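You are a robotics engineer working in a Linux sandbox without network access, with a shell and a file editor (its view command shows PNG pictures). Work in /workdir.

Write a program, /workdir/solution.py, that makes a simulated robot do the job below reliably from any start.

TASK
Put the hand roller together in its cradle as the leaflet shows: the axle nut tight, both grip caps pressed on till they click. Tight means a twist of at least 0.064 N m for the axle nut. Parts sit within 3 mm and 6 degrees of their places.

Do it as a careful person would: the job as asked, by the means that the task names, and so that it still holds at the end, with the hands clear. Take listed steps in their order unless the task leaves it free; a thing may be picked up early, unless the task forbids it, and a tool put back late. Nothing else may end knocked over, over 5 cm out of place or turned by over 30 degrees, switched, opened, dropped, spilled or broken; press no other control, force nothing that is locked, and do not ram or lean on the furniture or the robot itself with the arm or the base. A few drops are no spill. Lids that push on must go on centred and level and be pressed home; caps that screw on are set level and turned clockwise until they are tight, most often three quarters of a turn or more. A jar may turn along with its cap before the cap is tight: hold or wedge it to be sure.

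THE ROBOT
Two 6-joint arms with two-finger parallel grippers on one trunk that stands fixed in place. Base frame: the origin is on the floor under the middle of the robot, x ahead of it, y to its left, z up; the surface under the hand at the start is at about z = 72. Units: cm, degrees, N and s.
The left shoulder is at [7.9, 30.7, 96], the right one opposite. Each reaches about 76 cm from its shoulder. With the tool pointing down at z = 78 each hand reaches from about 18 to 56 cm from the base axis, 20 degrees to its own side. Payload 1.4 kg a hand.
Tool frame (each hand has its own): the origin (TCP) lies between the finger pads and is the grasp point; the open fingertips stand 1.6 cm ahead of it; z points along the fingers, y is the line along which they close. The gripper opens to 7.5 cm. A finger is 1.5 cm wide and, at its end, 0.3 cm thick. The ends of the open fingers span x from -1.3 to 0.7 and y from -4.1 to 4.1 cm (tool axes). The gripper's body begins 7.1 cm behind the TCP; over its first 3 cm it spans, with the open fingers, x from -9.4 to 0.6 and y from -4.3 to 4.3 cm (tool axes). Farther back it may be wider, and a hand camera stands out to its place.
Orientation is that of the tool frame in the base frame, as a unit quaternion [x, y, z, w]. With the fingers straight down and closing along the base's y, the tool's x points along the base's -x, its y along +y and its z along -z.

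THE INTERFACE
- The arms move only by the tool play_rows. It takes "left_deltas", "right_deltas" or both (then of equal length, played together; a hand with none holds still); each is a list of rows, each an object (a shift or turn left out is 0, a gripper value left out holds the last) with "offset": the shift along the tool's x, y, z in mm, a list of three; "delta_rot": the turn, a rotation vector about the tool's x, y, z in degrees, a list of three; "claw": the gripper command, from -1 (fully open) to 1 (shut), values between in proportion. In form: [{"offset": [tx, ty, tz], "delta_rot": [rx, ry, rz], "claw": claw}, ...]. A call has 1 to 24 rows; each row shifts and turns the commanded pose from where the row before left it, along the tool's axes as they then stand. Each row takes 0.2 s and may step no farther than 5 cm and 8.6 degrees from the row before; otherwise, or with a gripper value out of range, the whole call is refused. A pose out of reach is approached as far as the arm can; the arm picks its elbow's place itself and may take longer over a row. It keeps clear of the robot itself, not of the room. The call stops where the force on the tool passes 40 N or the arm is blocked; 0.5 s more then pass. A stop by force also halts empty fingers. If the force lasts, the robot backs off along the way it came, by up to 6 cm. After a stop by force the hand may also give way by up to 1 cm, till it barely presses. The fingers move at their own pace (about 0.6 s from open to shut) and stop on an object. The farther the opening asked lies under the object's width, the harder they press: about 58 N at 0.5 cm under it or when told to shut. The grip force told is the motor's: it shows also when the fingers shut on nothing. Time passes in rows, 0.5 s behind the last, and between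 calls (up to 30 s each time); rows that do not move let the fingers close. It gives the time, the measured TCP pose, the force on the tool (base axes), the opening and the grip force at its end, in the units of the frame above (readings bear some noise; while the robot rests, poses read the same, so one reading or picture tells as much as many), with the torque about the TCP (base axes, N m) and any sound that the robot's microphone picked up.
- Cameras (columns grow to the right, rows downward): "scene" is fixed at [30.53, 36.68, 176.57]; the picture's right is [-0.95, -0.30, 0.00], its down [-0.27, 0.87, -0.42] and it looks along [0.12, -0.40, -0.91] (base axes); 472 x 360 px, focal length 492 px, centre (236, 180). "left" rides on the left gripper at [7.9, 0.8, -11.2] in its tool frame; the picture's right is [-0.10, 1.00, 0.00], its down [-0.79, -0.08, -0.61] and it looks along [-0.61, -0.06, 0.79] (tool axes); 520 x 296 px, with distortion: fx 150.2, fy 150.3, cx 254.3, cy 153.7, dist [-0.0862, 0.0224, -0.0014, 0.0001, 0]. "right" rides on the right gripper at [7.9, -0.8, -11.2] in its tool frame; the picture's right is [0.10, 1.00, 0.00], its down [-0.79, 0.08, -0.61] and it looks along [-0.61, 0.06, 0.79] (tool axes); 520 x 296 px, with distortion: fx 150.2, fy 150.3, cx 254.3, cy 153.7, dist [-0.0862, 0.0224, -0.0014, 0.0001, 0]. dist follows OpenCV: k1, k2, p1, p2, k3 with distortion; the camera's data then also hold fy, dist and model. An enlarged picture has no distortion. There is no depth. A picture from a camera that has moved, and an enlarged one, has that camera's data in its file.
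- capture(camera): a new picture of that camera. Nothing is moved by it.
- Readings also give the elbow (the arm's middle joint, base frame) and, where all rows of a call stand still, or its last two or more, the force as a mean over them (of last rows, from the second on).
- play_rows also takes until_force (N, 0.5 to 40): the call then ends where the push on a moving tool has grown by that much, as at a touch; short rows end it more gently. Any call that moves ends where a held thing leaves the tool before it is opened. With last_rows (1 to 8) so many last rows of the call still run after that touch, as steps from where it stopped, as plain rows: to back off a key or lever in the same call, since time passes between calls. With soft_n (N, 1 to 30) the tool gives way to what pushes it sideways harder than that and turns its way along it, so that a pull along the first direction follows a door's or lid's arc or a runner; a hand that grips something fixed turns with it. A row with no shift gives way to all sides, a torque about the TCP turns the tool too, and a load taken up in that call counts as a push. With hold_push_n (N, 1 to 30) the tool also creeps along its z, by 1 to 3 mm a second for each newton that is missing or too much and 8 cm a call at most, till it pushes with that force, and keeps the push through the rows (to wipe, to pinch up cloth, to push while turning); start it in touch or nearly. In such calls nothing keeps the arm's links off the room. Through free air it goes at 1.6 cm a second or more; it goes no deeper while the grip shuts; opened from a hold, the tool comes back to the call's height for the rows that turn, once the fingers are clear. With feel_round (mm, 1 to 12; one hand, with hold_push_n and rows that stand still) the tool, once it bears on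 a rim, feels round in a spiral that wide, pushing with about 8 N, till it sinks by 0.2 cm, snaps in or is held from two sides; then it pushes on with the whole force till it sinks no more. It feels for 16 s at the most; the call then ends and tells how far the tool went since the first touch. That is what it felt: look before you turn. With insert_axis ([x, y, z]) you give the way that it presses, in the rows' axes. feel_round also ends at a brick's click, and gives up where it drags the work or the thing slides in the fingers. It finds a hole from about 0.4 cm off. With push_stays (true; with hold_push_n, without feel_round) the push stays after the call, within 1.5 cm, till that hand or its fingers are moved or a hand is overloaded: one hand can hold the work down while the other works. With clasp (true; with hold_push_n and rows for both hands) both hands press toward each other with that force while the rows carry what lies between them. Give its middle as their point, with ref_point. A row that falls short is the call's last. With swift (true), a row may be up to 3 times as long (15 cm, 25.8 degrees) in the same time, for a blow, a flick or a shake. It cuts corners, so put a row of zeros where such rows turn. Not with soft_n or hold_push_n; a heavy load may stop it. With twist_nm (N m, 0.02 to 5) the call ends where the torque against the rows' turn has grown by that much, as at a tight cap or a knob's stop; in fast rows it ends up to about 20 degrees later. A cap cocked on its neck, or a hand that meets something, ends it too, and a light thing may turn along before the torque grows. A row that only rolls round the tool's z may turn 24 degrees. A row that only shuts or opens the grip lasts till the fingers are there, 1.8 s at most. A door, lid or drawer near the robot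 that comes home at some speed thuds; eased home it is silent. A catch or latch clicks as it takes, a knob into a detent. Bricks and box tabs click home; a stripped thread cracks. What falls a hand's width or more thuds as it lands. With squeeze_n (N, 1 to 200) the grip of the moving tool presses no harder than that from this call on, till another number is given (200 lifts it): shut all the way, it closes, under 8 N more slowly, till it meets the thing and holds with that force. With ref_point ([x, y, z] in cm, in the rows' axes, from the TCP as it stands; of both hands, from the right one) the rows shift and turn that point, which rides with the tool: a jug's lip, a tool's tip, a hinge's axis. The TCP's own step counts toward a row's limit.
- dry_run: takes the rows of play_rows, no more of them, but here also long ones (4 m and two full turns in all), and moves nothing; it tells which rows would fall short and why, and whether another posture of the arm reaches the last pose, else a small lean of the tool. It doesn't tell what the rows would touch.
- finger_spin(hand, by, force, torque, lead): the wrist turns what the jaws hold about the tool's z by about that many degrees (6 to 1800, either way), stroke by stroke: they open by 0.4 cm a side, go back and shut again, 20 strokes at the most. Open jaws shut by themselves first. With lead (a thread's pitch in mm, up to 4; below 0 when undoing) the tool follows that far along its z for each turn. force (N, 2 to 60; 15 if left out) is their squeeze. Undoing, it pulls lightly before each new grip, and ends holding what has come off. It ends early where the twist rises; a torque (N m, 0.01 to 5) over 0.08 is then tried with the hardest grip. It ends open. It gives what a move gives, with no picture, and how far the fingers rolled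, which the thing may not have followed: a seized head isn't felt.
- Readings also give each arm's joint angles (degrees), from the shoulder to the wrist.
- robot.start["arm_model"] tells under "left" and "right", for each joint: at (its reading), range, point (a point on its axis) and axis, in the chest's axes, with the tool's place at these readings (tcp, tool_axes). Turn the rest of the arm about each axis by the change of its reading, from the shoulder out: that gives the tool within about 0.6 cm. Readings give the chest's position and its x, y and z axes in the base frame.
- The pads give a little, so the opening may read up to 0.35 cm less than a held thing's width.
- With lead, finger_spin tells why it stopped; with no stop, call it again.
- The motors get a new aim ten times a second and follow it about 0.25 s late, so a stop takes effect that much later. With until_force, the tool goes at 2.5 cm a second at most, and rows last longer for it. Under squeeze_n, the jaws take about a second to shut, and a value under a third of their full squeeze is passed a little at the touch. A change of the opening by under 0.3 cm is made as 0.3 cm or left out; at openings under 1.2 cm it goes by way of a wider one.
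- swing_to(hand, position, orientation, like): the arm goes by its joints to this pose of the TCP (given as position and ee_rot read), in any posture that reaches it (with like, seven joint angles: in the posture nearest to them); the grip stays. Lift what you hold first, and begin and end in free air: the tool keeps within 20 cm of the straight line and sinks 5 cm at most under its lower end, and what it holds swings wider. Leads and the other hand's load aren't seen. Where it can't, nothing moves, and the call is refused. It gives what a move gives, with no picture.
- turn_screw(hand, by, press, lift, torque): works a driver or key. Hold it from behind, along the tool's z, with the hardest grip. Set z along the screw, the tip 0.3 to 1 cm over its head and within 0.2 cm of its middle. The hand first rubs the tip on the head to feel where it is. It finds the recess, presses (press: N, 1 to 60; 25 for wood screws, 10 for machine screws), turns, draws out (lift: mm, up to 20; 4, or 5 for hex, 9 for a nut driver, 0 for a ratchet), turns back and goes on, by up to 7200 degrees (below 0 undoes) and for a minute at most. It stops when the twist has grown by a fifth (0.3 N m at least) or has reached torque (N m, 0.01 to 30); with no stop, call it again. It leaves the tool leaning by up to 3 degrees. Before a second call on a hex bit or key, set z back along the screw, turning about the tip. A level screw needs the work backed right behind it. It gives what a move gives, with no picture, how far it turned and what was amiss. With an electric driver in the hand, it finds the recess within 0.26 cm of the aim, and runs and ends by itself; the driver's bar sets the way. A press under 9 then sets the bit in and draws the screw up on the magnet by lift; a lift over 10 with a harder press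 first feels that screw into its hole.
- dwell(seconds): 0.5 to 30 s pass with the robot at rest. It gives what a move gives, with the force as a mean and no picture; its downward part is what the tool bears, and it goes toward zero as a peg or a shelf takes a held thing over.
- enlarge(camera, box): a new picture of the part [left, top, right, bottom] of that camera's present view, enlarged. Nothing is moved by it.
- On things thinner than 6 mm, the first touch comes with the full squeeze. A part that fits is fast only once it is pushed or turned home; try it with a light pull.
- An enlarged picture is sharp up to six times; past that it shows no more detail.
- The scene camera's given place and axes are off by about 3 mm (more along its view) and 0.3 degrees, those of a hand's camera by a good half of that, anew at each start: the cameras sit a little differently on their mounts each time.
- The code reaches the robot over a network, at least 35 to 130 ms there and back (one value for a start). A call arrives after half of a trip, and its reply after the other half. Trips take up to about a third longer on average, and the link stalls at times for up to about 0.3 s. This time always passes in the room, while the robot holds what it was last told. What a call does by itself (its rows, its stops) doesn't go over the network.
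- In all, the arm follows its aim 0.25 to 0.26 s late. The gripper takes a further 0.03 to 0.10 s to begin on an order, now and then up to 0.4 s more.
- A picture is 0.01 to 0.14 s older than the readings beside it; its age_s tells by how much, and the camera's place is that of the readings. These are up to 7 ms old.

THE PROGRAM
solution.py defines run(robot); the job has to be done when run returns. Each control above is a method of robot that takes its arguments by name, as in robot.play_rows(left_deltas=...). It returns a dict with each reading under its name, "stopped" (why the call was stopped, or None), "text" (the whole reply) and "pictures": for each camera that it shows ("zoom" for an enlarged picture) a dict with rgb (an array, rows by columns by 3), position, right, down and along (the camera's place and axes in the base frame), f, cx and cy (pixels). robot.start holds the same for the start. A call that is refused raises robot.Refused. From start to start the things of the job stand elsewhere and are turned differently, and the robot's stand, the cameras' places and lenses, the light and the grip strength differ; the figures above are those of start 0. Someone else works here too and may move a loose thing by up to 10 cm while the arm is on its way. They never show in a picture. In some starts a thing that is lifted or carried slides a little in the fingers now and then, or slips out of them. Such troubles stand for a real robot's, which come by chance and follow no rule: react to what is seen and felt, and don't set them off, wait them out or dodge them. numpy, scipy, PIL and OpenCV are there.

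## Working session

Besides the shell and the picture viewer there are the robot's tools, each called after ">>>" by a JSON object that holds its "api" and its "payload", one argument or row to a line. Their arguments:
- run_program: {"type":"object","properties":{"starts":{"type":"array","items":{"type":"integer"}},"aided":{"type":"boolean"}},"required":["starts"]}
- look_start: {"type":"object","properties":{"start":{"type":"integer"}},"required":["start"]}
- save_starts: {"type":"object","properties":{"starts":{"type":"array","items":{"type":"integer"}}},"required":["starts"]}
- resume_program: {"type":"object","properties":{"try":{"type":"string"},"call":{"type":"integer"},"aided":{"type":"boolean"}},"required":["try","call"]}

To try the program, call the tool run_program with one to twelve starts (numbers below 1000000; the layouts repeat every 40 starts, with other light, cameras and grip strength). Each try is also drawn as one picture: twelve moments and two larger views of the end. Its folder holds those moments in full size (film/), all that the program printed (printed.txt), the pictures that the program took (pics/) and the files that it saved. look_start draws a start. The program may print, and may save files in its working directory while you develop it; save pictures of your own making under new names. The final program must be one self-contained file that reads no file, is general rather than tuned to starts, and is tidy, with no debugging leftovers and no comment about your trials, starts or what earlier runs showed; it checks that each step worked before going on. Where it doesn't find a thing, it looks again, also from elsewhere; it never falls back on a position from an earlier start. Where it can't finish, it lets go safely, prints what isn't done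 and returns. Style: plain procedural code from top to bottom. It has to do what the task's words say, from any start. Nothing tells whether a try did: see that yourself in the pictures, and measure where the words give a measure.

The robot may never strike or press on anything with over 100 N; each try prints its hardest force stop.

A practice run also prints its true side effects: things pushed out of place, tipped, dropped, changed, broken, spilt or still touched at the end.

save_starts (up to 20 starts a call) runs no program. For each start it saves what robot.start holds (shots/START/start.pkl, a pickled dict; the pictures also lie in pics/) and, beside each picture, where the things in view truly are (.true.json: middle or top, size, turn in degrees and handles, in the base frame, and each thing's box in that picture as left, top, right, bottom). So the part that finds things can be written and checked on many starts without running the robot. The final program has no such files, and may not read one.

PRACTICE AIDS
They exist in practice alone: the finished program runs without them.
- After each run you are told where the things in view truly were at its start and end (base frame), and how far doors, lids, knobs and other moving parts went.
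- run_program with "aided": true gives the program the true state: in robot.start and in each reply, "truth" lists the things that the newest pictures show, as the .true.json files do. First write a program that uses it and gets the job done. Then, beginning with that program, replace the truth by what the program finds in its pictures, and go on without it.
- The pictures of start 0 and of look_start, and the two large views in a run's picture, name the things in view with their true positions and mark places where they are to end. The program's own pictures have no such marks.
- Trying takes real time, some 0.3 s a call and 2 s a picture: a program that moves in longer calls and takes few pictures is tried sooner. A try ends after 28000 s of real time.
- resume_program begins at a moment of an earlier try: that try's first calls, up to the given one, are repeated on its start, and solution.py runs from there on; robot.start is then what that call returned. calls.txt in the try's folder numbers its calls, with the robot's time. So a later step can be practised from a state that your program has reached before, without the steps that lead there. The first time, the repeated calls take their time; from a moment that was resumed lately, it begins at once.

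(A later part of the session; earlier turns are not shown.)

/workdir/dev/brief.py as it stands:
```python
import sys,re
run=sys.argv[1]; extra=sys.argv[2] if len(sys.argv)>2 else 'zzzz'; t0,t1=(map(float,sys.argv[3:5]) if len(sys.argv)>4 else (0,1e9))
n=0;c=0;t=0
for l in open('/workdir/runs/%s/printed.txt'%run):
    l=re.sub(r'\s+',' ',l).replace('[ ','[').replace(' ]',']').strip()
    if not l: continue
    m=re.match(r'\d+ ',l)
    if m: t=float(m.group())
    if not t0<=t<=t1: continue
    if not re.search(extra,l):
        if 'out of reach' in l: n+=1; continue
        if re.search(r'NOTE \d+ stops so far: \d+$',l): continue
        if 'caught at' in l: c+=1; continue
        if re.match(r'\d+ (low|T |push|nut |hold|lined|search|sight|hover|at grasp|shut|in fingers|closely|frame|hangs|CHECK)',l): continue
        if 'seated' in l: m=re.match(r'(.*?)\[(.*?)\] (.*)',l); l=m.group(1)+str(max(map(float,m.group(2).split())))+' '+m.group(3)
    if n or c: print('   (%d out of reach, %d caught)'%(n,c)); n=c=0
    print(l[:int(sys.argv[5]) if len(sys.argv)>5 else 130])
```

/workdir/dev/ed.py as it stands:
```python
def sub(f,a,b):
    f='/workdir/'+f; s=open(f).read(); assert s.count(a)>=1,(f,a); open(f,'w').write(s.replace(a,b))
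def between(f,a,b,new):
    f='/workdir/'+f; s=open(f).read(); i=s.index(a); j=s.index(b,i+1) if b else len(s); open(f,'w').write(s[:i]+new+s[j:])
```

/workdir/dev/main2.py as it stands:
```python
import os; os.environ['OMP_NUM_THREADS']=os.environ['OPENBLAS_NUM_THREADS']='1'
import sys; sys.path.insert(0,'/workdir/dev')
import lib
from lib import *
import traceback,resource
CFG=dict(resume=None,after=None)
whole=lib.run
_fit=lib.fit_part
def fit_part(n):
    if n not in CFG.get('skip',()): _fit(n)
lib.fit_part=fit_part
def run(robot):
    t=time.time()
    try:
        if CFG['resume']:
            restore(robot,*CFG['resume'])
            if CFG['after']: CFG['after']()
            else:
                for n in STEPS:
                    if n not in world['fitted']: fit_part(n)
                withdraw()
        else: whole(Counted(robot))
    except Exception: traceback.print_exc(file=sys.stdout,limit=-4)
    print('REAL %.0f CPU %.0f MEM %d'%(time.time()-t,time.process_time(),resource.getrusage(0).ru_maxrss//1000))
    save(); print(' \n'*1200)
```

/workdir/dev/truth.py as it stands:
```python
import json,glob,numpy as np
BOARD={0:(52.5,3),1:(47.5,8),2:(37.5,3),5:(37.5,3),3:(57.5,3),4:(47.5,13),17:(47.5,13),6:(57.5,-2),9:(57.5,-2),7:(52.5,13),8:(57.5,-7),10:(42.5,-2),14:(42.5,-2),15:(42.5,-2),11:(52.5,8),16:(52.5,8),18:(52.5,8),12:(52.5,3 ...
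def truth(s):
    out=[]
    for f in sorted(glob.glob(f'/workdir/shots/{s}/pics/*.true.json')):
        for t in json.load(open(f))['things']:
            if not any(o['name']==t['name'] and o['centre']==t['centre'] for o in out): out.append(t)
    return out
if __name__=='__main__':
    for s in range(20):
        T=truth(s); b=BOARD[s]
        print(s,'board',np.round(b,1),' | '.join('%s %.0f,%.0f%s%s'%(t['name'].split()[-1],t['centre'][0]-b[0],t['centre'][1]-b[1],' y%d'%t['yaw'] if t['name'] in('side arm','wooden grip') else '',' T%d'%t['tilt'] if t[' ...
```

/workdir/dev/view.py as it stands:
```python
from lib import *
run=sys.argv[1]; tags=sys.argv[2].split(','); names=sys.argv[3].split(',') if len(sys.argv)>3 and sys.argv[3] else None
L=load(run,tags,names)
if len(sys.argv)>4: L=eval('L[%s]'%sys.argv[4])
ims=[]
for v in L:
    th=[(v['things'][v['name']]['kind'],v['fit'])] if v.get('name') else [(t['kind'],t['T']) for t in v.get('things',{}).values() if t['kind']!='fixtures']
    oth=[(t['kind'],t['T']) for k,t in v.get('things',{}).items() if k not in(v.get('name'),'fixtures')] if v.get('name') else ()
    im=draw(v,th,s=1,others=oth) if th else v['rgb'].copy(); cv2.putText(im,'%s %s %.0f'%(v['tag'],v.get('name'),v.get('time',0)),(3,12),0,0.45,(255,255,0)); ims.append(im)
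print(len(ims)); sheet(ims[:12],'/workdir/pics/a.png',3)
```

```bash
cd /workdir; for s in 6 8; do echo "== $s"; python3 dev/brief.py 036_start$s zzzz 510 1e9 130 | head -36; done
```

```text
== 6
530 seated upper bush 0.97 [0.03 -0.03 0.6]
530 PRESS upper bush left [0.53 -0.3 -0.79] 10
590 seated upper bush 0.96 [0.03 -0.03 0.33]
590 PRESS upper bush left [0.53 -0.3 -0.79] 18
657 seated upper bush 0.98 [0.03 -0.02 0.]
666 PLAN grip False right -10.55 [0.25 -0. -0.97] [0.84 -0.22 -0.5] [0.92 -25.25 1.73]
729 PLAN grip False right -11.82 [0.07 0.25 -0.97] [0.88 0.03 -0.48] [0.92 -25.25 1.73]
776 PLAN grip True right -3.41 [0.16 0.11 -0.98] [0.99 0.12 0.01] [5.47 -5.28 5.43]
Trying again: the grip is not where it was
810 PLAN grip False right -13.85 [0.04 0.26 -0.97] [0.87 0.03 -0.48] [0.92 -25.25 1.73]
859 PLAN grip True right -3.96 [0.1 0.37 -0.92] [0.93 0.37 0.] [5.46 -5.28 5.93]
   (0 out of reach, 1 caught)
926 seated grip 0.89 [-0.06 -0.01 -0. 0.04 -0.01 -0.02]
934 PLAN arm False left -8.80 [0.27 -0.38 -0.88] [0.58 0.67 -0.46] [3.82 24.43 1.38]
Trying again: the arm is nowhere to be seen
1205 seated arm 0.25 [-0.01 0.02 0.96 -0.03 0.02 0.97 -0.01 0.02 0.98]
Trying again: the arm is nowhere to be seen
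1420 seated arm 0.26 [-0.05 0.04 0.21 0.08 0.12 -0. 0.37 0.13 -0.19]
Trying again: the arm is nowhere to be seen
1632 seated arm 0.21 [0.06 -0.07 1.12 -0.19 -0.13 1.3 -0.33 -0.12 1.45]
Trying again: the arm is nowhere to be seen
1830 seated arm 0.24 [0.01 0.02 0.98 0.04 0.03 0.95 0.12 0.03 0.92]
Trying again: the arm is nowhere to be seen
2045 seated arm 0.25 [-0.01 -0.01 0.99 0.04 0.01 0.96 0.1 0. 0.93]
Trying again: the arm is nowhere to be seen
2255 seated arm 0.24 [0.08 0.06 0.99 0.07 0.07 0.95 0.11 0.07 0.92]
Traceback (most recent call last):
File "/workdir/src/e_move.py", line 102, in follow
reply = play(hand, path)
File "/workdir/src/b_arm.py", line 162, in play
reply = take_in(world["robot"].play_rows(**{hand + "_deltas": rows}, **options))
File "/workdir/src/b_arm.py", line 122, in take_in
dbg_reply(reply)
~~~~~~~~~^^^^^^^
File "/workdir/dev/lib.py", line 51, in dbg_reply
if reply.get('time',0)>LIMIT[0]: raise Abort()
== 8
572 seated sleeve 0.86 [0.07 0.19 0.01]
592 PLAN upper bush True left -1.83 [0.7 -0.12 -0.71] [0.61 -0.36 -0.7] [5.49 5.98 8.79]
652 seated upper bush 0.91 [-0.02 0.05 0.6]
652 PRESS upper bush right [0.61 0.35 -0.71] 10
689 seated upper bush 0.91 [-0.06 -0.01 0.57]
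689 PRESS upper bush right [0.61 0.35 -0.71] 18
717 NOTE 574 stopped in row 12 (right hand): the arm was blocked (hand on something outside); the commanded pose is now the measur
728 seated upper bush 0.88 [-0.06 -0.02 0.55]
728 PRESS upper bush right [0.61 0.35 -0.71] 28
754 NOTE 609 stopped in row 10 (right hand): the arm was blocked (hand on something outside); the commanded pose is now the measur
765 seated upper bush 0.9 [-0.07 -0.01 0.55]
Trying again: the upper bush is not down on its seat
775 seated upper bush 0.91 [-0.07 -0.01 0.54]
782 seated upper bush 0.91 [-0.07 -0.01 0.55]
782 PRESS upper bush right [0.61 0.35 -0.71] 10
820 seated upper bush 0.9 [-0.07 -0.02 0.55]
820 PRESS upper bush right [0.61 0.35 -0.71] 18
847 NOTE 708 stopped in row 13 (right hand): the arm was blocked; the commanded pose is now the measured one
859 seated upper bush 0.91 [-0.05 -0.03 0.45]
859 PRESS upper bush right [0.61 0.35 -0.71] 28
894 NOTE 751 stopped in row 14 (right hand): the arm was blocked (hand on something outside); the commanded pose is now the measur
905 seated upper bush 0.95 [0.02 0.04 0.02]
914 PLAN grip True right -12.47 [0.61 -0.36 -0.71] [0.16 0.7 -0.69] [5.48 -5.22 5.93]
962 seated grip 0.93 [-0.04 0.02 0.01 -0.03 0.02 -0.02]
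969 PLAN arm False right -8.27 [0.03 0.03 -1.] [0.68 0.54 -0.5] [1.12 19.07 1.38]
1034 PLAN arm False left -8.81 [0.18 -0.34 -0.92] [0.58 0.67 -0.46] [3.82 24.43 1.38]
1091 PLAN arm True left -1.31 [-0.02 -0.06 -1.] [1. -0. 0.] [5.52 5.96 6.68]
   (0 out of reach, 14 caught)
Trying again: the arm does not go on
1269 PLAN arm True left -1.53 [-0.1 -0.11 -0.99] [0.99 -0.13 0.] [5.52 5.96 6.68]
   (0 out of reach, 14 caught)
Trying again: the arm does not go on
1704 PLAN arm True left -1.55 [0.14 -0.01 -0.99] [0.99 0.13 0.] [5.52 5.96 6.68]
   (0 out of reach, 5 caught)
Trying again: the arm has shifted too far in the fingers
1828 PLAN arm True left -3.05 [0.13 -0.07 -0.99] [0.99 0.13 0.] [5.52 5.96 6.68]
```

```bash
cd /workdir; python3 dev/brief.py 036_start9 'shut|hold|T side|lined|caught|in fingers|at grasp|hover|closely|low' 905 1010 150 | awk '!/ T side| low /|| (n++%3==0)' | head -64; cd dev; python3 view.py 036_start9 line,hold,shut arm 6:15
```

```text
913 closely arm 0.61 [-5.39 17.29 0.92] tilt 86.3 yaw 73.2 -> [-5.39 17.29 0.92] tilt 86.3 yaw 73.2
913 PLAN arm True left -1.36 [-0.06 0.02 -1.] [1. -0.01 0.01] [5.52 5.93 6.68]
923 hover arm 0.93 [-0.07 0.02 -0.14 0.02 0.06 -0.01]
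928 at grasp [-0.68 -0.57 0. -0.01 0.04 -0.04] [-1.1 -0.2 2.4]
930 T side arm [-4.91 25.32 1.] 73.00 86
930 shut 0.24 55.70 [-1.4 0. 0.]
930 in fingers 0.92 [-1.27 -0.21 0.06 -0. -0.06 -0.04] [-11.3 0.16 1.22]
933 hold 1 0.78 [-0.56 -0.06 0.] [0.79 0.02 -0.06] 0.24
938 T side arm [10.49 7.83 19.6] 156.00 104
944 hold 1 0.80 [0.2 0.06 0.16] [0.03 -0.84 -0.11] 0.24
945 low 2.98 lag 0.00 [3.72 -0.92 3.15 -0.3 2.7 -0.29] [1.3 -1.9 -0.7] 0.24
946 hold 1 0.76 [0.02 0.12 0.11] [-0.04 0.2 -0.1] 0.24
946 caught at [0.15 0.04] [0. 0.] [0.24 0.04 2.3] [0.26 0. 2.42 0.24 0.05 2.3 0.23 0.05 2.19]
947 T side arm [5.89 -1.58 9.7] -93.00 1
949 T side arm [5.89 -1.88 9.6] -93.00 0
950 low 2.03 lag 0.23 [2.2 -0.68 2.05 -0.54 1.91 -0.54] [-2.8 2.1 1.7] 0.24
953 T side arm [5.59 -1.67 8.9] -93.00 0
956 T side arm [5.59 -1.67 9.1] -93.00 1
963 T side arm [5.69 -1.67 9.] -93.00 0
970 T side arm [5.59 -1.88 9.4] -93.00 1
970 lined up [0.04 0.19]
972 low 1.99 lag -0.09 [0.4 -0.14 0.69 -0.17 0.77 -0.17] [-1.9 2.2 1.7] 0.24
973 hold 1 0.86 [-0.05 0.19 -0.09] [0.14 1.77 0.01] 0.24
973 caught at [0.01 -0.11] [-0.1 -0.04] [0.11 -0.07 1.69] [0.22 -0.1 1.67 0.01 -0.1 1.67 -0.19 -0.1 1.68]
974 T side arm [5.39 -1.88 9.1] -93.00 0
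977 T side arm [5.79 -1.97 9.9] -91.00 1
979 T side arm [5.59 -1.77 9.] -90.00 0
979 lined up [0.03 0.1]
981 low 1.36 lag 0.00 [-0.73 0.07 -1.02 0.22 -1.11 0.22] [-2.3 1.4 2.5] 0.24
982 hold 1 0.95 [0.09 0.22 0.05] [-0.3 0.33 -0.15] 0.24
982 caught at [-0.2 0.05] [-0.11 0.03] [-0.04 0. 1.33] [-0.23 0.03 1.35 -0.15 0.03 1.33 -0.07 0.03 1.31]
983 T side arm [5.39 -1.58 8.5] -90.00 1
986 T side arm [5.59 -1.88 9.2] -92.00 0
991 T side arm [5.79 -1.67 9.3] -92.00 0
1000 T side arm [5.59 -1.88 9.] -92.00 0
1005 T side arm [5.49 -1.88 9.] -92.00 0
1007 lined up [0.1 0.03]
1009 T side arm [5.69 -1.97 9.4] -92.00 1
1010 low 1.89 lag 0.22 [0.82 -0.83 0.89 -0.95 0.84 -0.94] [-3.8 2.7 2.2] 0.24Traceback (most recent call last):
    m, n = a.shape[-2:]
    ^^^^
ValueError: not enough values to unpack (expected 2, got 0)

During handling of the above exception, another exception occurred:

Traceback (most recent call last):
  File "/workdir/dev/view.py", line 9, in <module>
    im=draw(v,th,s=1,others=oth) if th else v['rgb'].copy(); cv2.putText(im,'%s %s %.0f'%(v['tag'],v.get('name'),v.get('time',0)),(3,12),0,0.45,(255,255,0)); ims.append(im)
       ~~~~^^^^^^^^^^^^^^^^^^^^^
  File "/workdir/dev/lib.py", line 70, in draw
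    pts,_=shown_edges(v,sh,T,others); P.append(carry(T,pts))
          ~~~~~~~~~~~^^^^^^^^^^^^^^^
  File "/workdir/src/d_shapes.py", line 189, in shown_edges
    points, tangents = own_edges(shape, carry(inverse(T), view["T"][:3, 3]))
                                              ~~~~~~~^^^
  File "/workdir/src/a_head.py", line 50, in inverse
    return np.linalg.inv(T)
           ~~~~~~~~~~~~~^^^
numpy.linalg.LinAlgError: 0-dimensional array given. Array must be at least two-dimensional
```

View /workdir/pics/a.png

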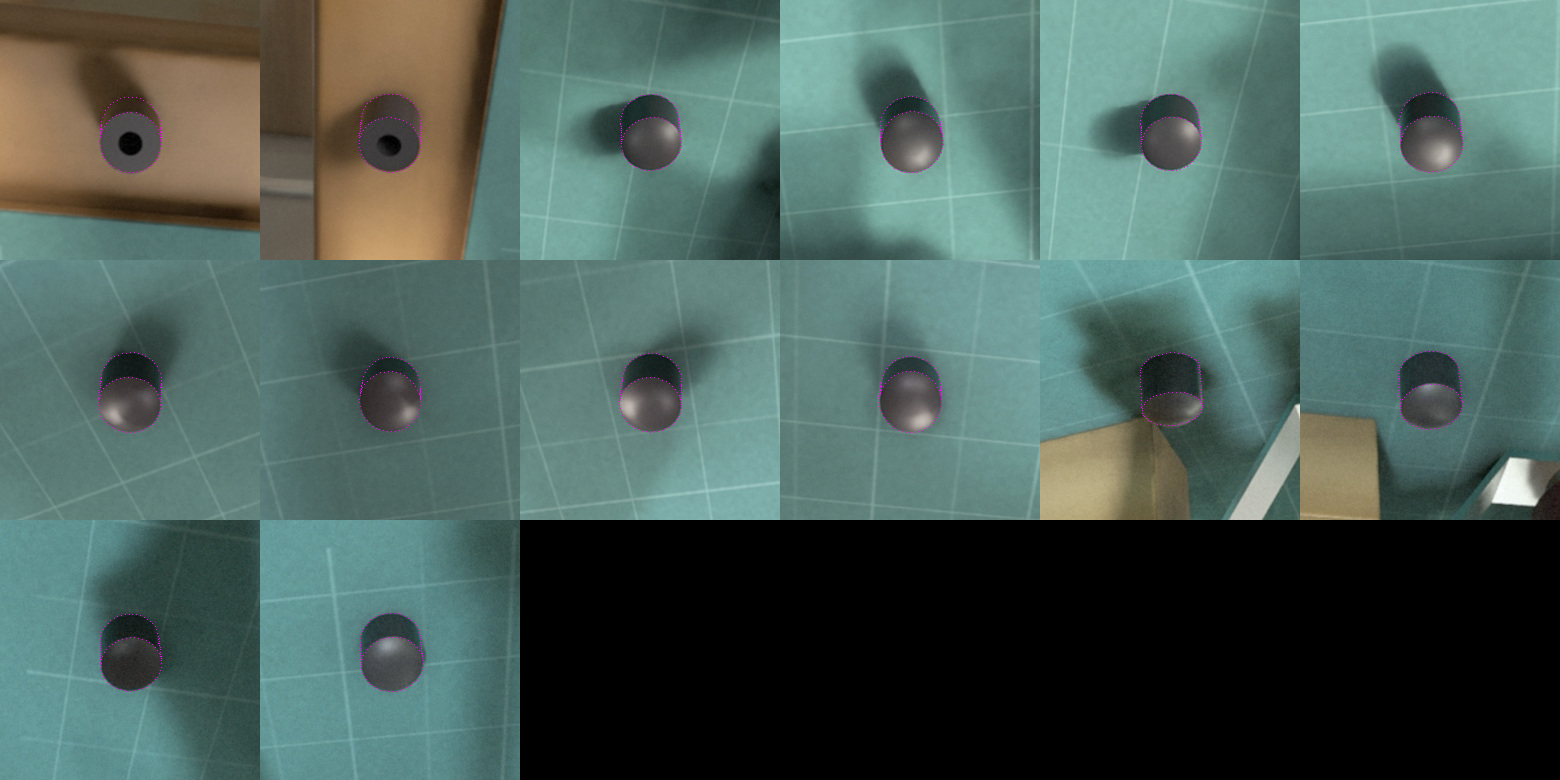

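```bash
cd /workdir/dev; python3 - <<'EOF'
from ed import *
sub('dev/view.py',"for v in L:\n","for v in L:\n    if v.get('name') and v['fit'] is None: v['fit']=v['tool']@np.linalg.inv(LAST['tool'])@LAST['fit']\n    else: LAST=v\n")
EOF
python3 view.py 036_start9 line,hold,shut arm 4:13
```

```text
9
```

View /workdir/pics/a.png

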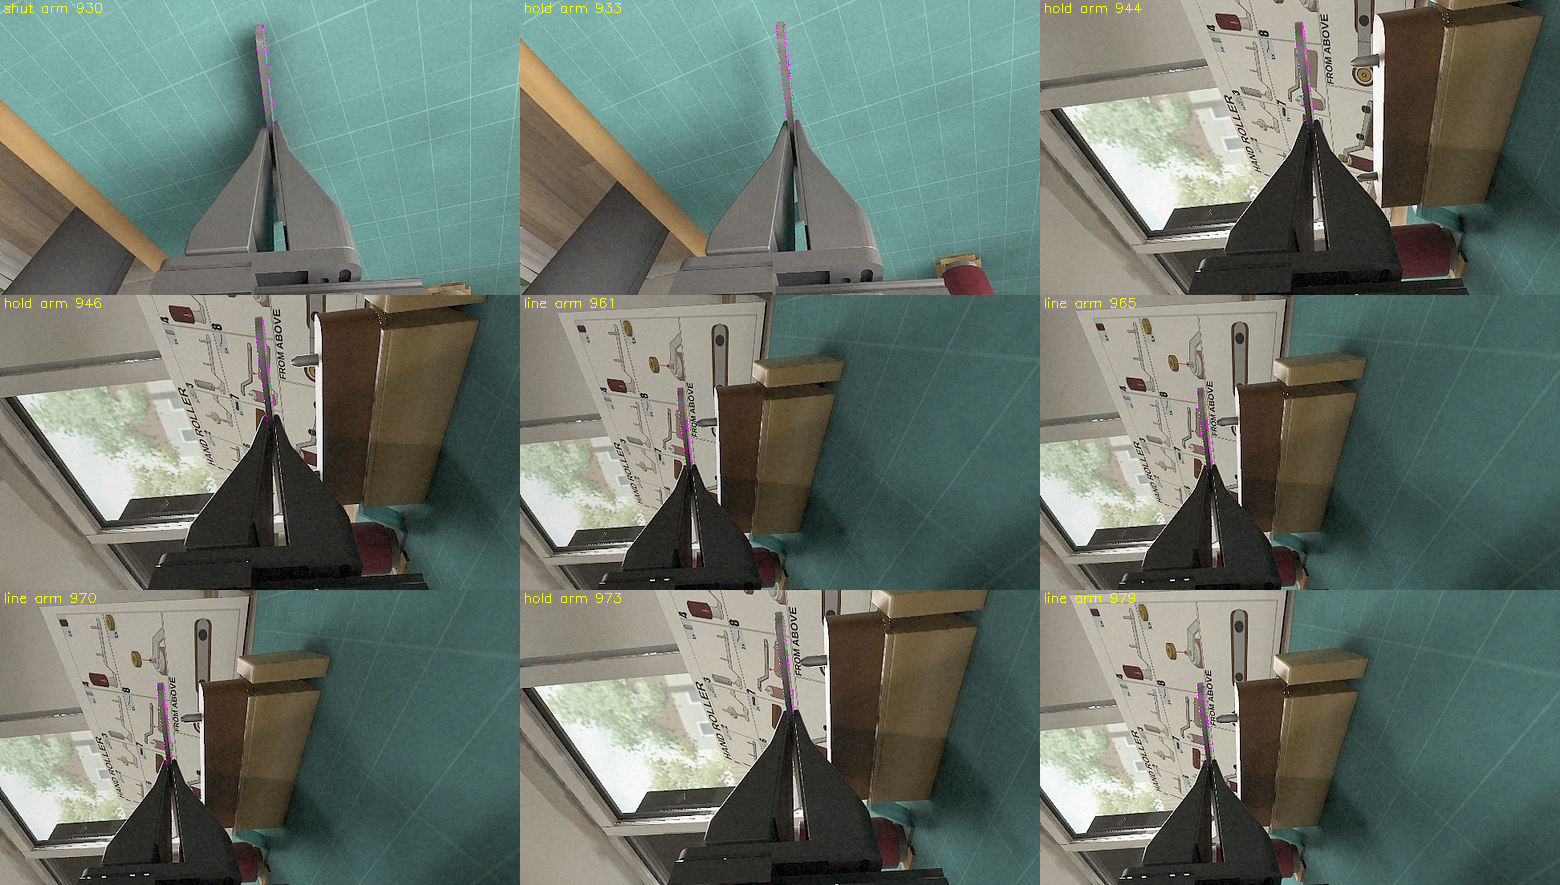

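```bash
cd /workdir; python3 dev/brief.py 036_start3 'shut|hold|T wood|low|closely' 595 640 120 | tail -22;  python3 dev/brief.py 036_start3 'shut|hold|T wood|closely|at gr|fingers' 890 935 120 | tail -12; python3 dev/brief.py 036_start6 'shut|hold|T side|low|closely|search' 965 1200 120 | tail -22; python3 dev/brief.py 036_start8 'T side|low|closely' 1000 1035 120 | tail -10
```

```text
600 shut 2.52 36.10 [3.1 -0.6 -0.2]
601 T wooden grip [-5.11 -35.06 3.5] 135.00 1
602 T wooden grip [-4.81 -35.06 4.2] 135.00 1
602 hold 1 0.89 [0.02 0. -0.11] [-0.11 -0.04 0.02] 2.52
608 T wooden grip [-3.41 -30.66 11.] -95.00 56
610 T wooden grip [-4.01 -30.06 5.2] -90.00 60
611 T wooden grip [-4.01 -30.06 4.7] -90.00 59
611 low 2.36 lag 0.00 [-0.13 -2.09] [-1.1 0.3 1.6] 2.52
612 T wooden grip [-3.91 -29.96 4.2] -90.00 59
612 low 1.87 lag 0.00 [0.2 -1.17] [1. -1.1 2.2] 2.52
612 T wooden grip [-4.11 -29.96 3.6] -90.00 59
612 low 1.30 lag 0.00 [-1.05 -1.26] [-2.1 -1.6 1.5] 2.52
613 T wooden grip [-3.91 -29.86 3.2] -90.00 60
613 low 0.92 lag 0.12 [0.99 -0.11] [-1.3 0.1 -2.3] 2.52
614 T wooden grip [-4.01 -29.96 2.7] -90.00 59
614 low 0.38 lag 0.08 [-0.5 -0.75] [-1.1 0. 1.] 2.52
615 T wooden grip [-4.01 -29.86 2.2] -90.00 59
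615 low -0.14 lag 0.04 [-0.1 -0.34] [-0.7 -0.9 2.4] 2.52
616 T wooden grip [-2.41 -29.86 1.1] -90.00 0
629 closely grip -0.10 [-4.68 -30.14 0.86] tilt 74.6 yaw 88.8 -> [-4.68 -30.14 0.86] tilt 74.6 yaw 88.8
637 closely grip 0.89 [-2.38 -30.12 0.06] tilt 0.2 yaw 90.4 -> [-2.39 -30.13 0.] tilt 0.0 yaw 90.4
637 PLAN grip False right -8.14 [0. 0. -1.] [0.87 -0. -0.5] [-3.05 -30. 1.73]
902 closely grip 0.54 [-4.57 -29.61 1.46] tilt 92.3 yaw 90.0 -> [-4.57 -29.61 1.46] tilt 92.3 yaw 90.0
902 PLAN grip True right -1.40 [-0.04 0.13 -0.99] [0.99 0.12 0.01] [5.48 -5.27 5.41]
922 at grasp [-0.34 0.85 0.51 0.03 -0.06 0.02] [-1.2 0.1 0.2]
925 T wooden grip [-3.41 -29.66 1.1] -90.00 1
925 shut 2.52 36.10 [2.2 -0.1 0.3]
925 in fingers 0.18 [1.05 -0.23 0.01 -0. -0. -0.01] [-0.27 -1. 1.17]
926 T wooden grip [-3.61 -29.56 3.4] -90.00 1
927 T wooden grip [-3.41 -29.66 4.] -90.00 1
927 hold 7 0.18 [0.02 -0.05 -0.08] [-0.01 -0.19 0.03] 2.52
Trying again: the grip has shifted too far in the fingers
930 T wooden grip [-3.51 -29.56 6.8] -90.00 1
935 T wooden grip [-11.61 -29.86 3.8] 45.00 1
975 low 0.33 lag 0.04 [-0.54 0.52] [-7.3 5.1 3.6] 1.72
976 T side arm [-3.82 25.29 2.] 165.00 60
976 low -0.20 lag 0.00 [-1.32 0.64] [-3.2 2.9 0.] 1.72
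977 T side arm [-3.82 25.29 1.7] 165.00 57
978 T side arm [-4.12 24.59 1.] 164.00 86
988 closely arm 0.41 [3.49 24.17 1.35] tilt 93.7 yaw 164.2 -> [3.49 24.17 1.35] tilt 93.7 yaw 164.2
988 search arm 0.18 [3.56 24.14 1.31] tilt 93.5 yaw 164.0
1042 search arm 0.49 [3.57 24.03 0.88] tilt 86.1 yaw 164.2
1042 search nut 0.95 [-5.92 -12.24 -0.03] tilt 1.8 yaw -0.2
1042 search near cap 0.95 [-9.03 -18.43 0.02] tilt 1.1 yaw -0.0
1042 search far cap 0.93 [2.08 4.48 0.] tilt 1.6 yaw 5.1
1100 search arm 0.73 [3.57 24.02 0.86] tilt 85.8 yaw 164.2
1100 search nut 0.94 [-5.92 -12.21 -0.03] tilt 0.3 yaw 8.1
1100 search near cap 0.96 [-9.03 -18.43 0.01] tilt 0.1 yaw -0.4
1100 search far cap 0.89 [2.07 4.48 0.01] tilt 1.0 yaw 6.2
1123 closely arm 0.41 [3.58 24.03 0.88] tilt 86.4 yaw 164.4 -> [3.58 24.03 0.88] tilt 86.4 yaw 164.4
1123 search arm 0.42 [3.56 24.06 0.78] tilt 85.7 yaw 164.3
1179 search arm 0.49 [3.57 24.03 0.88] tilt 86.2 yaw 164.2
1179 search nut 0.96 [-5.94 -12.25 -0.02] tilt 2.5 yaw 1.5
1179 search near cap 0.96 [-9.02 -18.43 0.01] tilt 1.2 yaw 9.7
1179 search far cap 0.89 [2.08 4.49 0.02] tilt 1.0 yaw -1.4
Trying again: the arm is nowhere to be seen
1000 T side arm [-3.61 25.21 2.6] 118.00 60
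1000 low 0.46 lag 0.05 [0.97 -1.13] [-2.3 -1.6 2.3] 1.71
1000 T side arm [-3.61 25.21 2.] 118.00 60
1000 low -0.04 lag 0.04 [0.74 -1.57] [-1.9 -3.3 1.] 1.71
1002 T side arm [-3.11 25.41 1.8] 118.00 45
1003 T side arm [-1.81 26.11 1.7] 118.00 0
1024 closely arm 0.26 [1.21 18.71 1.28] tilt 81.1 yaw 117.7 -> [1.21 18.71 1.28] tilt 81.1 yaw 117.7
1034 closely arm 0.91 [1.69 18.98 0.03] tilt 0.4 yaw 118.1 -> [1.68 18.98 0.] tilt 0.0 yaw 118.1
1034 PLAN arm False left -8.81 [0.18 -0.34 -0.92] [0.58 0.67 -0.46] [3.82 24.43 1.38]
```

```bash
cd /workdir; for s in 9 3 8; do python3 dev/brief.py 036_start$s 'shut|hold|T side|fingers|hover' 900 2300 110 | awk '/PLAN arm True/{on=1;n=0} on&&!/out of reach/{ if(/T side/){ if($7>=8&&$7<=10.5&&c++<1) print } else print; if(/hold/&&++n==2){k=1} if(k&&/T side/){print;on=0;k=0;c=0}}' ; done | head -60; python3 - <<'EOF'
import sys; sys.path.insert(0,'dev')
from truth import BOARD
print(BOARD)
EOF
```

```text
913 PLAN arm True left -1.36 [-0.06 0.02 -1.] [1. -0.01 0.01] [5.52 5.93 6.68]
923 hover arm 0.93 [-0.07 0.02 -0.14 0.02 0.06 -0.01]
930 shut 0.24 55.70 [-1.4 0. 0.]
930 in fingers 0.92 [-1.27 -0.21 0.06 -0. -0.06 -0.04] [-11.3 0.16 1.22]
933 hold 1 0.78 [-0.56 -0.06 0.] [0.79 0.02 -0.06] 0.24
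944 hold 1 0.80 [0.2 0.06 0.16] [0.03 -0.84 -0.11] 0.24
945 T side arm [6.09 -1.77 10.3] -93.00 1
1437 PLAN arm True left -1.58 [-0.02 0.15 -0.99] [0.99 -0.14 0.01] [5.52 5.93 6.68]
1446 hover arm 0.91 [0.03 0.05 -0.07 0.01 0.01 -0.02]
1461 shut 0.24 55.90 [-5. 0.9 0.5]
1461 in fingers 0.94 [0.37 0.16 0.1 -0.02 -0.06 0.02] [-11.23 0.15 -0.33]
1464 hold 1 0.83 [-0.12 -0.09 -0.07] [0.63 0.2 0.1] 0.24
1475 hold 1 0.91 [0.4 0.09 0.06] [0.07 0.56 0.02] 0.24
1476 T side arm [5.69 -1.48 10.1] -91.00 1
1341 PLAN arm True left -1.30 [-0.07 0. -1.] [1. -0. -0.01] [5.51 5.92 6.78]
1349 hover arm 0.90 [-0.06 -0.23 -0.07 0.02 -0.05 -0.03]
1354 shut 0.28 52.40 [-2.4 0.1 1.3]
1354 in fingers 0.78 [-1.03 -0.1 0.05 0.02 -0.05 -0.11] [11.16 -0.08 1.09]
1357 hold 1 0.92 [0.09 0.3 -0.38] [-0.25 -0.1 -0.27] 0.28
1367 hold 1 0.76 [-0.03 -0.13 -0.48] [0.19 -0.75 0.1] 0.28
1368 T side arm [5.89 -1.26 10.4] -89.00 1
1091 PLAN arm True left -1.31 [-0.02 -0.06 -1.] [1. -0. 0.] [5.52 5.96 6.68]
1097 hover arm 0.96 [0.19 0.3 -0.08 -0.01 0.01 0.02]
1113 shut 0.24 58.80 [-0.4 0.5 -0.5]
1113 in fingers 0.89 [0.85 0.15 -0.12 -0.06 0.02 0.02] [-11.37 0.17 1.25]
1116 hold 1 0.99 [-0.49 -0.18 -0.04] [0.86 -0.14 0.01] 0.24
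1125 hold 1 0.86 [-0.26 0.04 -0.05] [0.08 0.51 0.06] 0.24
1126 T side arm [6.09 -1.29 10.3] -90.00 2
1269 PLAN arm True left -1.53 [-0.1 -0.11 -0.99] [0.99 -0.13 0.] [5.52 5.96 6.68]
1276 hover arm 0.93 [0.17 -0.02 -0.05 -0.06 -0.03 0.01]
1286 shut 0.24 58.80 [0.3 0.4 -0.1]
1286 in fingers 0.89 [-0.09 -0.24 -0.18 -0.1 -0.04 -0.05] [-11.38 0.08 -0.28]
1288 hold 1 0.84 [-0.58 0.23 -0.09] [0.05 1.74 -0.09] 0.24
1297 hold 1 0.90 [0.21 0.11 0.08] [0.02 -0.36 -0.07] 0.24
1298 T side arm [5.79 -1.39 10.3] -89.00 1
1704 PLAN arm True left -1.55 [0.14 -0.01 -0.99] [0.99 0.13 0.] [5.52 5.96 6.68]
1710 hover arm 0.99 [0.11 0.38 -0.03 -0.04 -0.02 0.04]
1716 shut 0.24 58.80 [-2.3 1. 1.3]
1716 in fingers 0.97 [1.08 -0.38 -0.41 -0.24 -0.1 -0.04] [-11.19 0.09 2.85]
1719 hold 1 0.87 [-0.31 0.13 0.09] [0.24 0.34 -0.12] 0.24
1726 hold 1 0.80 [0.44 0.13 -0.34] [-0.73 2.93 0.39] 0.24
1728 T side arm [6.29 -1.09 10.4] -93.00 1
1828 PLAN arm True left -3.05 [0.13 -0.07 -0.99] [0.99 0.13 0.] [5.52 5.96 6.68]
1834 hover arm 0.93 [0.42 0.06 -0.07 -0.07 -0. 0.01]
1843 shut 0.24 58.50 [-3.2 1.9 1.4]
1843 in fingers 0.87 [0.24 0.36 0.02 -0.01 -0.01 0.02] [-11.18 0.19 2.74]
1846 hold 1 0.79 [-0. -0.17 -0.02] [0.39 -0.96 -0.02] 0.24
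1854 hold 7 0.71 [0.17 0.13 -0.12] [-0.23 1.93 0.08] 0.24
1855 T side arm [6.39 -1.19 10.4] -95.00 1
2283 PLAN arm True left -2.81 [0.03 -0.06 -1.] [1. -0. 0.] [5.52 5.96 6.68]
2290 hover arm 0.96 [0.26 0.17 -0.04 -0.04 -0.02 0.]
Traceback (most recent call last):
File "/workdir/src/e_move.py", line 156, in shut
play(hand, [arms[hand]["read"]] * 6, claw=1, squeeze_n=squeeze)
~~~~^^^^^^^^^^^^^^^^^^^^^^^^^^^^^^^^^^^^^^^^^^^^^^^^^^^^^^^^^^^
File "/workdir/src/b_arm.py", line 162, in play
reply = take_in(world["robot"].play_rows(**{hand + "_deltas": rows}, **options))
File "/workdir/src/b_arm.py", line 122, in take_in
dbg_reply(reply)
~~~~~~~~~^^^^^^^
{0: (52.5, 3), 1: (47.5, 8), 2: (37.5, 3), 5: (37.5, 3), 3: (57.5, 3), 4: (47.5, 13), 17: (47.5, 13), 6: (57.5, -2), 9: (57.5, -2), 7: (52.5, 13), 8: (57.5, -7), 10: (42.5, -2), 14: (42.5, -2), 15: (42.5, -2), 11: (52.5, 8), 16: (52.5, 8), 18: (52.5, 8), 12: (52.5, 3), 19: (52.5, 3), 13: (47.5, -7)}
```

```bash
cd /workdir; wc -l src/*; cat solution.py; cat src/a_head.py src/b_arm.py
```

```text
   90 src/a_head.py
  193 src/b_arm.py
  209 src/c_grid.py
  267 src/d_shapes.py
  156 src/e_move.py
  209 src/f_plan.py
  155 src/g_look.py
  194 src/g_search.py
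  284 src/h_hands.py
   68 src/i_nut.py
  178 src/k_job.py
 2003 total
import sys; sys.path.insert(0,'/workdir/dev')
from main2 import *
CFG['skip']=('nut','near cap','far cap')
"""Puts the hand roller together in its cradle.

All places are in the mat's frame: origin in the middle of the mat's top, axes
along those of the robot's base, lengths in cm.  Poses are 4 x 4 matrices.
The hand cameras find their own pose from the grid printed on the mat, and
each such fix refines a model of how the arms differ from their readings.
"""
import cv2
import numpy as np
from scipy.ndimage import gaussian_filter1d
from scipy.spatial import ConvexHull

HANDS = ("left", "right")
UP = np.array([0.0, 0.0, 1.0])
MAT_HALF = np.array([16.5, 39.0])
MAT_HEIGHT = 72.6
TABLE = -0.6

world = {}
arms = {}
things = {}


class Trouble(Exception):
    """A step that did not work."""


# ---------------------------------------------------------------- poses

def unit(v):
    v = np.asarray(v, float)
    return v / np.maximum(np.linalg.norm(v, axis=-1, keepdims=True), 1e-12)


def rot(vector):
    return cv2.Rodrigues(np.asarray(vector, float))[0]


def rotvec(R):
    return cv2.Rodrigues(np.array(R[:3, :3], float))[0].ravel()


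def pose(p=(0, 0, 0), R=np.eye(3)):
    T = np.eye(4)
    T[:3, :3], T[:3, 3] = R, p
    return T


def inverse(T):
    return np.linalg.inv(T)


def carry(T, points):
    return np.asarray(points, float) @ T[:3, :3].T + T[:3, 3]


def shifted(T, offset):
    return pose(T[:3, 3] + offset, T[:3, :3])


def twisted(T, twist, pivot=None):
    """T turned about the pivot (its origin if none) by twist[3:], then shifted by twist[:3]."""
    pivot = T[:3, 3] if pivot is None else pivot
    R = rot(twist[3:])
    return pose(pivot + R @ (T[:3, 3] - pivot) + twist[:3], R @ T[:3, :3])


def twist_between(A, B, pivot=None):
    pivot = A[:3, 3] if pivot is None else pivot
    D = B @ inverse(A)
    return np.r_[carry(D, pivot) - pivot, rotvec(D)]


def turn(axis, degrees):
    return rot(np.eye(3)["xyz".index(axis)] * np.radians(degrees))


def facing(azimuth, pitch=0.0, lean=0.0):
    """Tool axes: fingers down, swung towards the azimuth by pitch and sideways by lean."""
    return turn("z", azimuth) @ turn("x", lean) @ turn("y", 180 - pitch)


def angle_between(a, b):
    return np.degrees(np.arccos(np.clip(unit(a) @ unit(b), -1, 1)))


def heading(v):
    return np.degrees(np.arctan2(v[1], v[0]))


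# ---------------------------------------------------------------- arm kinematics

UPPER_ARM, FOREARM, WRIST_LINK, SHOULDER_OUT = 26.4, 25.225, 7.4, 2.0
WRIST_IN_TOOL = np.array([-4.4, 0.0, -16.633])
ELBOW_STRAIGHT = np.radians(13.77)
JOINT_LOW = np.radians([-140, -86, 14, -87, -86, -117])
JOINT_HIGH = np.radians([140, 116, 173, 87, 86, 117])
STIFFNESS = np.array([8000, 8000, 9000, 1500, 1000, 1000])


def arm_base(hand):
    return np.array([6.0, 30.0 if hand == "left" else -30.0, 96.0]) - world["origin"]


def joints_for(hand, T):
    """Joint angles for tool poses of any leading shape, and the reach left to spare."""
    R, z = T[..., :3, :3], T[..., :3, 2]
    wrist = T[..., :3, 3] + R @ WRIST_IN_TOOL - arm_base(hand)
    yaw = np.arctan2(wrist[..., 1], wrist[..., 0])
    out = np.stack([np.cos(yaw), np.sin(yaw), 0 * yaw], -1)
    side = np.arcsin(np.clip(np.sum(z * np.cross(UP, out), -1), -1, 1))
    dip = np.arctan2(np.sum(z * out, -1), z[..., 2]) % (2 * np.pi)
    u = np.sum(wrist * out, -1) - SHOULDER_OUT - WRIST_LINK * np.sin(dip)
    v = wrist[..., 2] - WRIST_LINK * np.cos(dip)
    span = np.hypot(u, v)
    bend = np.arccos(np.clip((span ** 2 - UPPER_ARM ** 2 - FOREARM ** 2) / (2 * UPPER_ARM * FOREARM), -1, 1))
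    shoulder = np.arctan2(u, v) - np.arctan2(FOREARM * np.sin(bend), UPPER_ARM + FOREARM * np.cos(bend))
    elbow = bend + ELBOW_STRAIGHT
    x0 = out * np.cos(dip)[..., None] - UP * np.sin(dip)[..., None]
    roll = np.arctan2(np.sum(R[..., 0] * np.cross(z, x0), -1), np.sum(R[..., 0] * x0, -1))
    return np.stack([yaw, shoulder, elbow, dip - shoulder - elbow, side, roll], -1), UPPER_ARM + FOREARM - span


def chain(hand, q):
    """Tool pose for joint angles, with a point on each joint's axis and that axis."""
    out = np.array([np.cos(q[0]), np.sin(q[0]), 0.0])
    across = np.cross(UP, out)
    dip = q[1] + q[2] + q[3]
    points = [arm_base(hand), arm_base(hand) + SHOULDER_OUT * out]
    for length, angle in ((UPPER_ARM, q[1]), (FOREARM, q[1] + q[2] - ELBOW_STRAIGHT), (WRIST_LINK, dip)):
        points.append(points[-1] + length * (np.sin(angle) * out + np.cos(angle) * UP))
    x0 = out * np.cos(dip) - UP * np.sin(dip)
    z = np.cos(q[4]) * (np.sin(dip) * out + np.cos(dip) * UP) + np.sin(q[4]) * across
    x = np.cos(q[5]) * x0 + np.sin(q[5]) * np.cross(z, x0)
    R = np.c_[x, np.cross(z, x), z]
    axes = np.array([UP, across, across, across, -x0, z])
    return pose(points[-1] - R @ WRIST_IN_TOOL, R), np.array(points + points[-1:]), axes


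def room_left(hand, T, offsets=0.0):
    """How far inside the arm's limits readings lie, roughly in cm; below zero is out of reach."""
    q, spare = joints_for(hand, T)
    return np.minimum(spare, 15 * np.minimum(q - offsets - JOINT_LOW, JOINT_HIGH - q + offsets).min(-1))


# ---------------------------------------------------------------- how the arm differs from its readings
# The model's terms: joint offsets, sag of four joints, play of the first joint,
# a shift of the base, and a rest that fades as the arm moves on.

MODEL_MEAN = np.r_[np.zeros(6), np.radians([0.35, 0.1, 0.8, 2.8]), np.radians(-0.12), np.zeros(9)]
MODEL_SPREAD = np.r_[np.radians([1, 1.5, 1.5, 1.5, 1.5, 4]), np.radians([0.4, 0.5, 0.7, 0.7]), np.radians(0.04),
                     0.5, 0.5, 0.15, 0.06, 0.08, 0.06, np.radians([0.2, 0.15, 0.12])]
JOINTS, BASE, REST = slice(0, 6), slice(11, 14), slice(14, 20)


def model_terms(hand, read):
    T, points, axes = chain(hand, joints_for(hand, read)[0])
    J = np.r_[np.cross(axes, T[:3, 3] - points).T, axes.T]
    weight_at = points[4] + 8 * T[:3, 2]
    load = np.sum(axes * np.cross(weight_at - points, -UP), 1) / 30
    return np.c_[J, J[:, 1:5] * load[1:5], J[:, 0] * arms[hand]["play"], np.eye(6, 3), np.eye(6)]


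def true_of(hand, read):
    return twisted(read, model_terms(hand, read) @ arms[hand]["model"])


def read_of(hand, true):
    read = true
    for _ in range(4):
        read = twisted(read, twist_between(true_of(hand, read), true, read[:3, 3]))
    return read


def room_at(hand, true):
    """The room that the arm has at true poses."""
    model, true = arms[hand]["model"], np.array(true)
    true[..., :3, 3] -= model[BASE]
    return room_left(hand, true, model[JOINTS])


def tool(hand):
    """Where the tool truly is."""
    return true_of(hand, arms[hand]["read"])


def update_model(hand, A, residual, noise):
    arm = arms[hand]
    gain = arm["cov"] @ A.T @ np.linalg.inv(A @ arm["cov"] @ A.T + noise)
    arm["model"] = arm["model"] + gain @ residual
    cov = arm["cov"] - gain @ A @ arm["cov"]
    arm["cov"] = (cov + cov.T) / 2


def fade_rest(hand, moved):
    arm = arms[hand]
    keep = np.ones(len(MODEL_MEAN))
    keep[REST] = np.exp(-moved / 12)
    arm["model"] = arm["model"] * keep
    arm["cov"] = arm["cov"] * np.outer(keep, keep) + np.diag((1 - keep ** 2) * MODEL_SPREAD ** 2)


# ---------------------------------------------------------------- moving

def read_pose(reply, hand):
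    x, y, z, w = unit(reply[hand + "_ee_rot"])
    R = rot(unit([x, y, z]) * 2 * np.arctan2(np.linalg.norm([x, y, z]), w))
    return pose(np.array(reply[hand + "_position"]) - world["origin"], R)


def take_in(reply):
    dbg_reply(reply)
    world["clicks"] += any(line.startswith("heard") and ("snap" in line or "click" in line) for line in reply["text"].splitlines())
    for hand in HANDS:
        if hand + "_position" in reply:
            arm, read = arms[hand], read_pose(reply, hand)
            step = twist_between(arm["read"], read)
            swing = joints_for(hand, read)[0][0] - joints_for(hand, arm["read"])[0][0]
            arm["play"] = np.clip(arm["play"] + swing / np.radians(0.12), -1, 1)
            fade_rest(hand, np.linalg.norm(step[:3]) + 15 * np.linalg.norm(step[3:]))
            arm.update(read=read, width=reply[hand + "_grip_width"], force=np.array(reply[hand + "_contact_force"]))
    return reply


def camera_pose(picture):
    u, _, vt = np.linalg.svd(np.c_[picture["right"], picture["down"], picture["along"]])
    return pose(np.array(picture["position"]) - world["origin"], u @ vt)


def wake(robot):
    world.update(robot=robot, origin=np.array([0.0, 0.0, MAT_HEIGHT]), dice=np.random.default_rng(0), clicks=0,
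                 fitted=[], failures=[])
    for hand in HANDS:
        read, picture = read_pose(robot.start, hand), robot.start["pictures"][hand]
        arms[hand] = dict(read=read, play=0.0, model=MODEL_MEAN.copy(), cov=np.diag(MODEL_SPREAD ** 2),
                          mount=inverse(read) @ camera_pose(picture), size=np.array(picture["rgb"].shape[1::-1]),
                          lens=(picture["f"], np.array([picture["cx"], picture["cy"]])), held=None, parked=True,
                          calibrated=False, lost=False)
    take_in(robot.start)


def play(hand, path, claw=None, start=None, **options):
    """Runs through poses as the arm reads them, one row each, from a start or from its present reading."""
    last = arms[hand]["read"] if start is None else start
    for first in range(0, len(path), 24):
        rows = []
        for T in path[first:first + 24]:
            step, last = inverse(last) @ T, T
            rows.append({"offset": (10 * step[:3, 3]).tolist(), "delta_rot": np.degrees(rotvec(step)).tolist()})
        if claw is not None:
            rows[0]["claw"] = float(claw)
        reply = take_in(world["robot"].play_rows(**{hand + "_deltas": rows}, **options))
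        if reply["stopped"]:
            arms[hand]["lost"] |= "left the tool" in reply["stopped"]
            break
    return reply


def line(A, B, step=2.0, degrees=6.0):
    twist = twist_between(A, B)
    n = int(np.ceil(max(np.linalg.norm(twist[:3]) / step, np.degrees(np.linalg.norm(twist[3:])) / degrees, 1)))
    return [twisted(A, twist * k / n) for k in range(1, n + 1)]


def sweep(hand, A, B):
    """The way from A to B by the joints, in steps that one row may take."""
    qa, qb = joints_for(hand, A)[0], joints_for(hand, B)[0]
    fine = [chain(hand, qa + (qb - qa) * s)[0] for s in np.linspace(0, 1, 9)]
    pace = max(max(np.linalg.norm(t[:3]) / 2.5, np.degrees(np.linalg.norm(t[3:])) / 7)
               for t in map(twist_between, fine, fine[1:]))
    n = int(np.ceil(max(8 * pace, 1)))
    return [chain(hand, qa + (qb - qa) * k / n)[0] for k in range(1, n + 1)]


def straining(hand, read, point, force):
    """The aim at which the soft joints, held at a reading, push with a force at a point of the tool."""
    q = joints_for(hand, read)[0]
    _, points, axes = chain(hand, q)
    return chain(hand, q + np.cross(axes, carry(read, point) - points) @ force / STIFFNESS)[0]


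def within_limits(hand, q):
    return chain(hand, np.clip(q, JOINT_LOW + 0.05, JOINT_HIGH - 0.03))[0]
```

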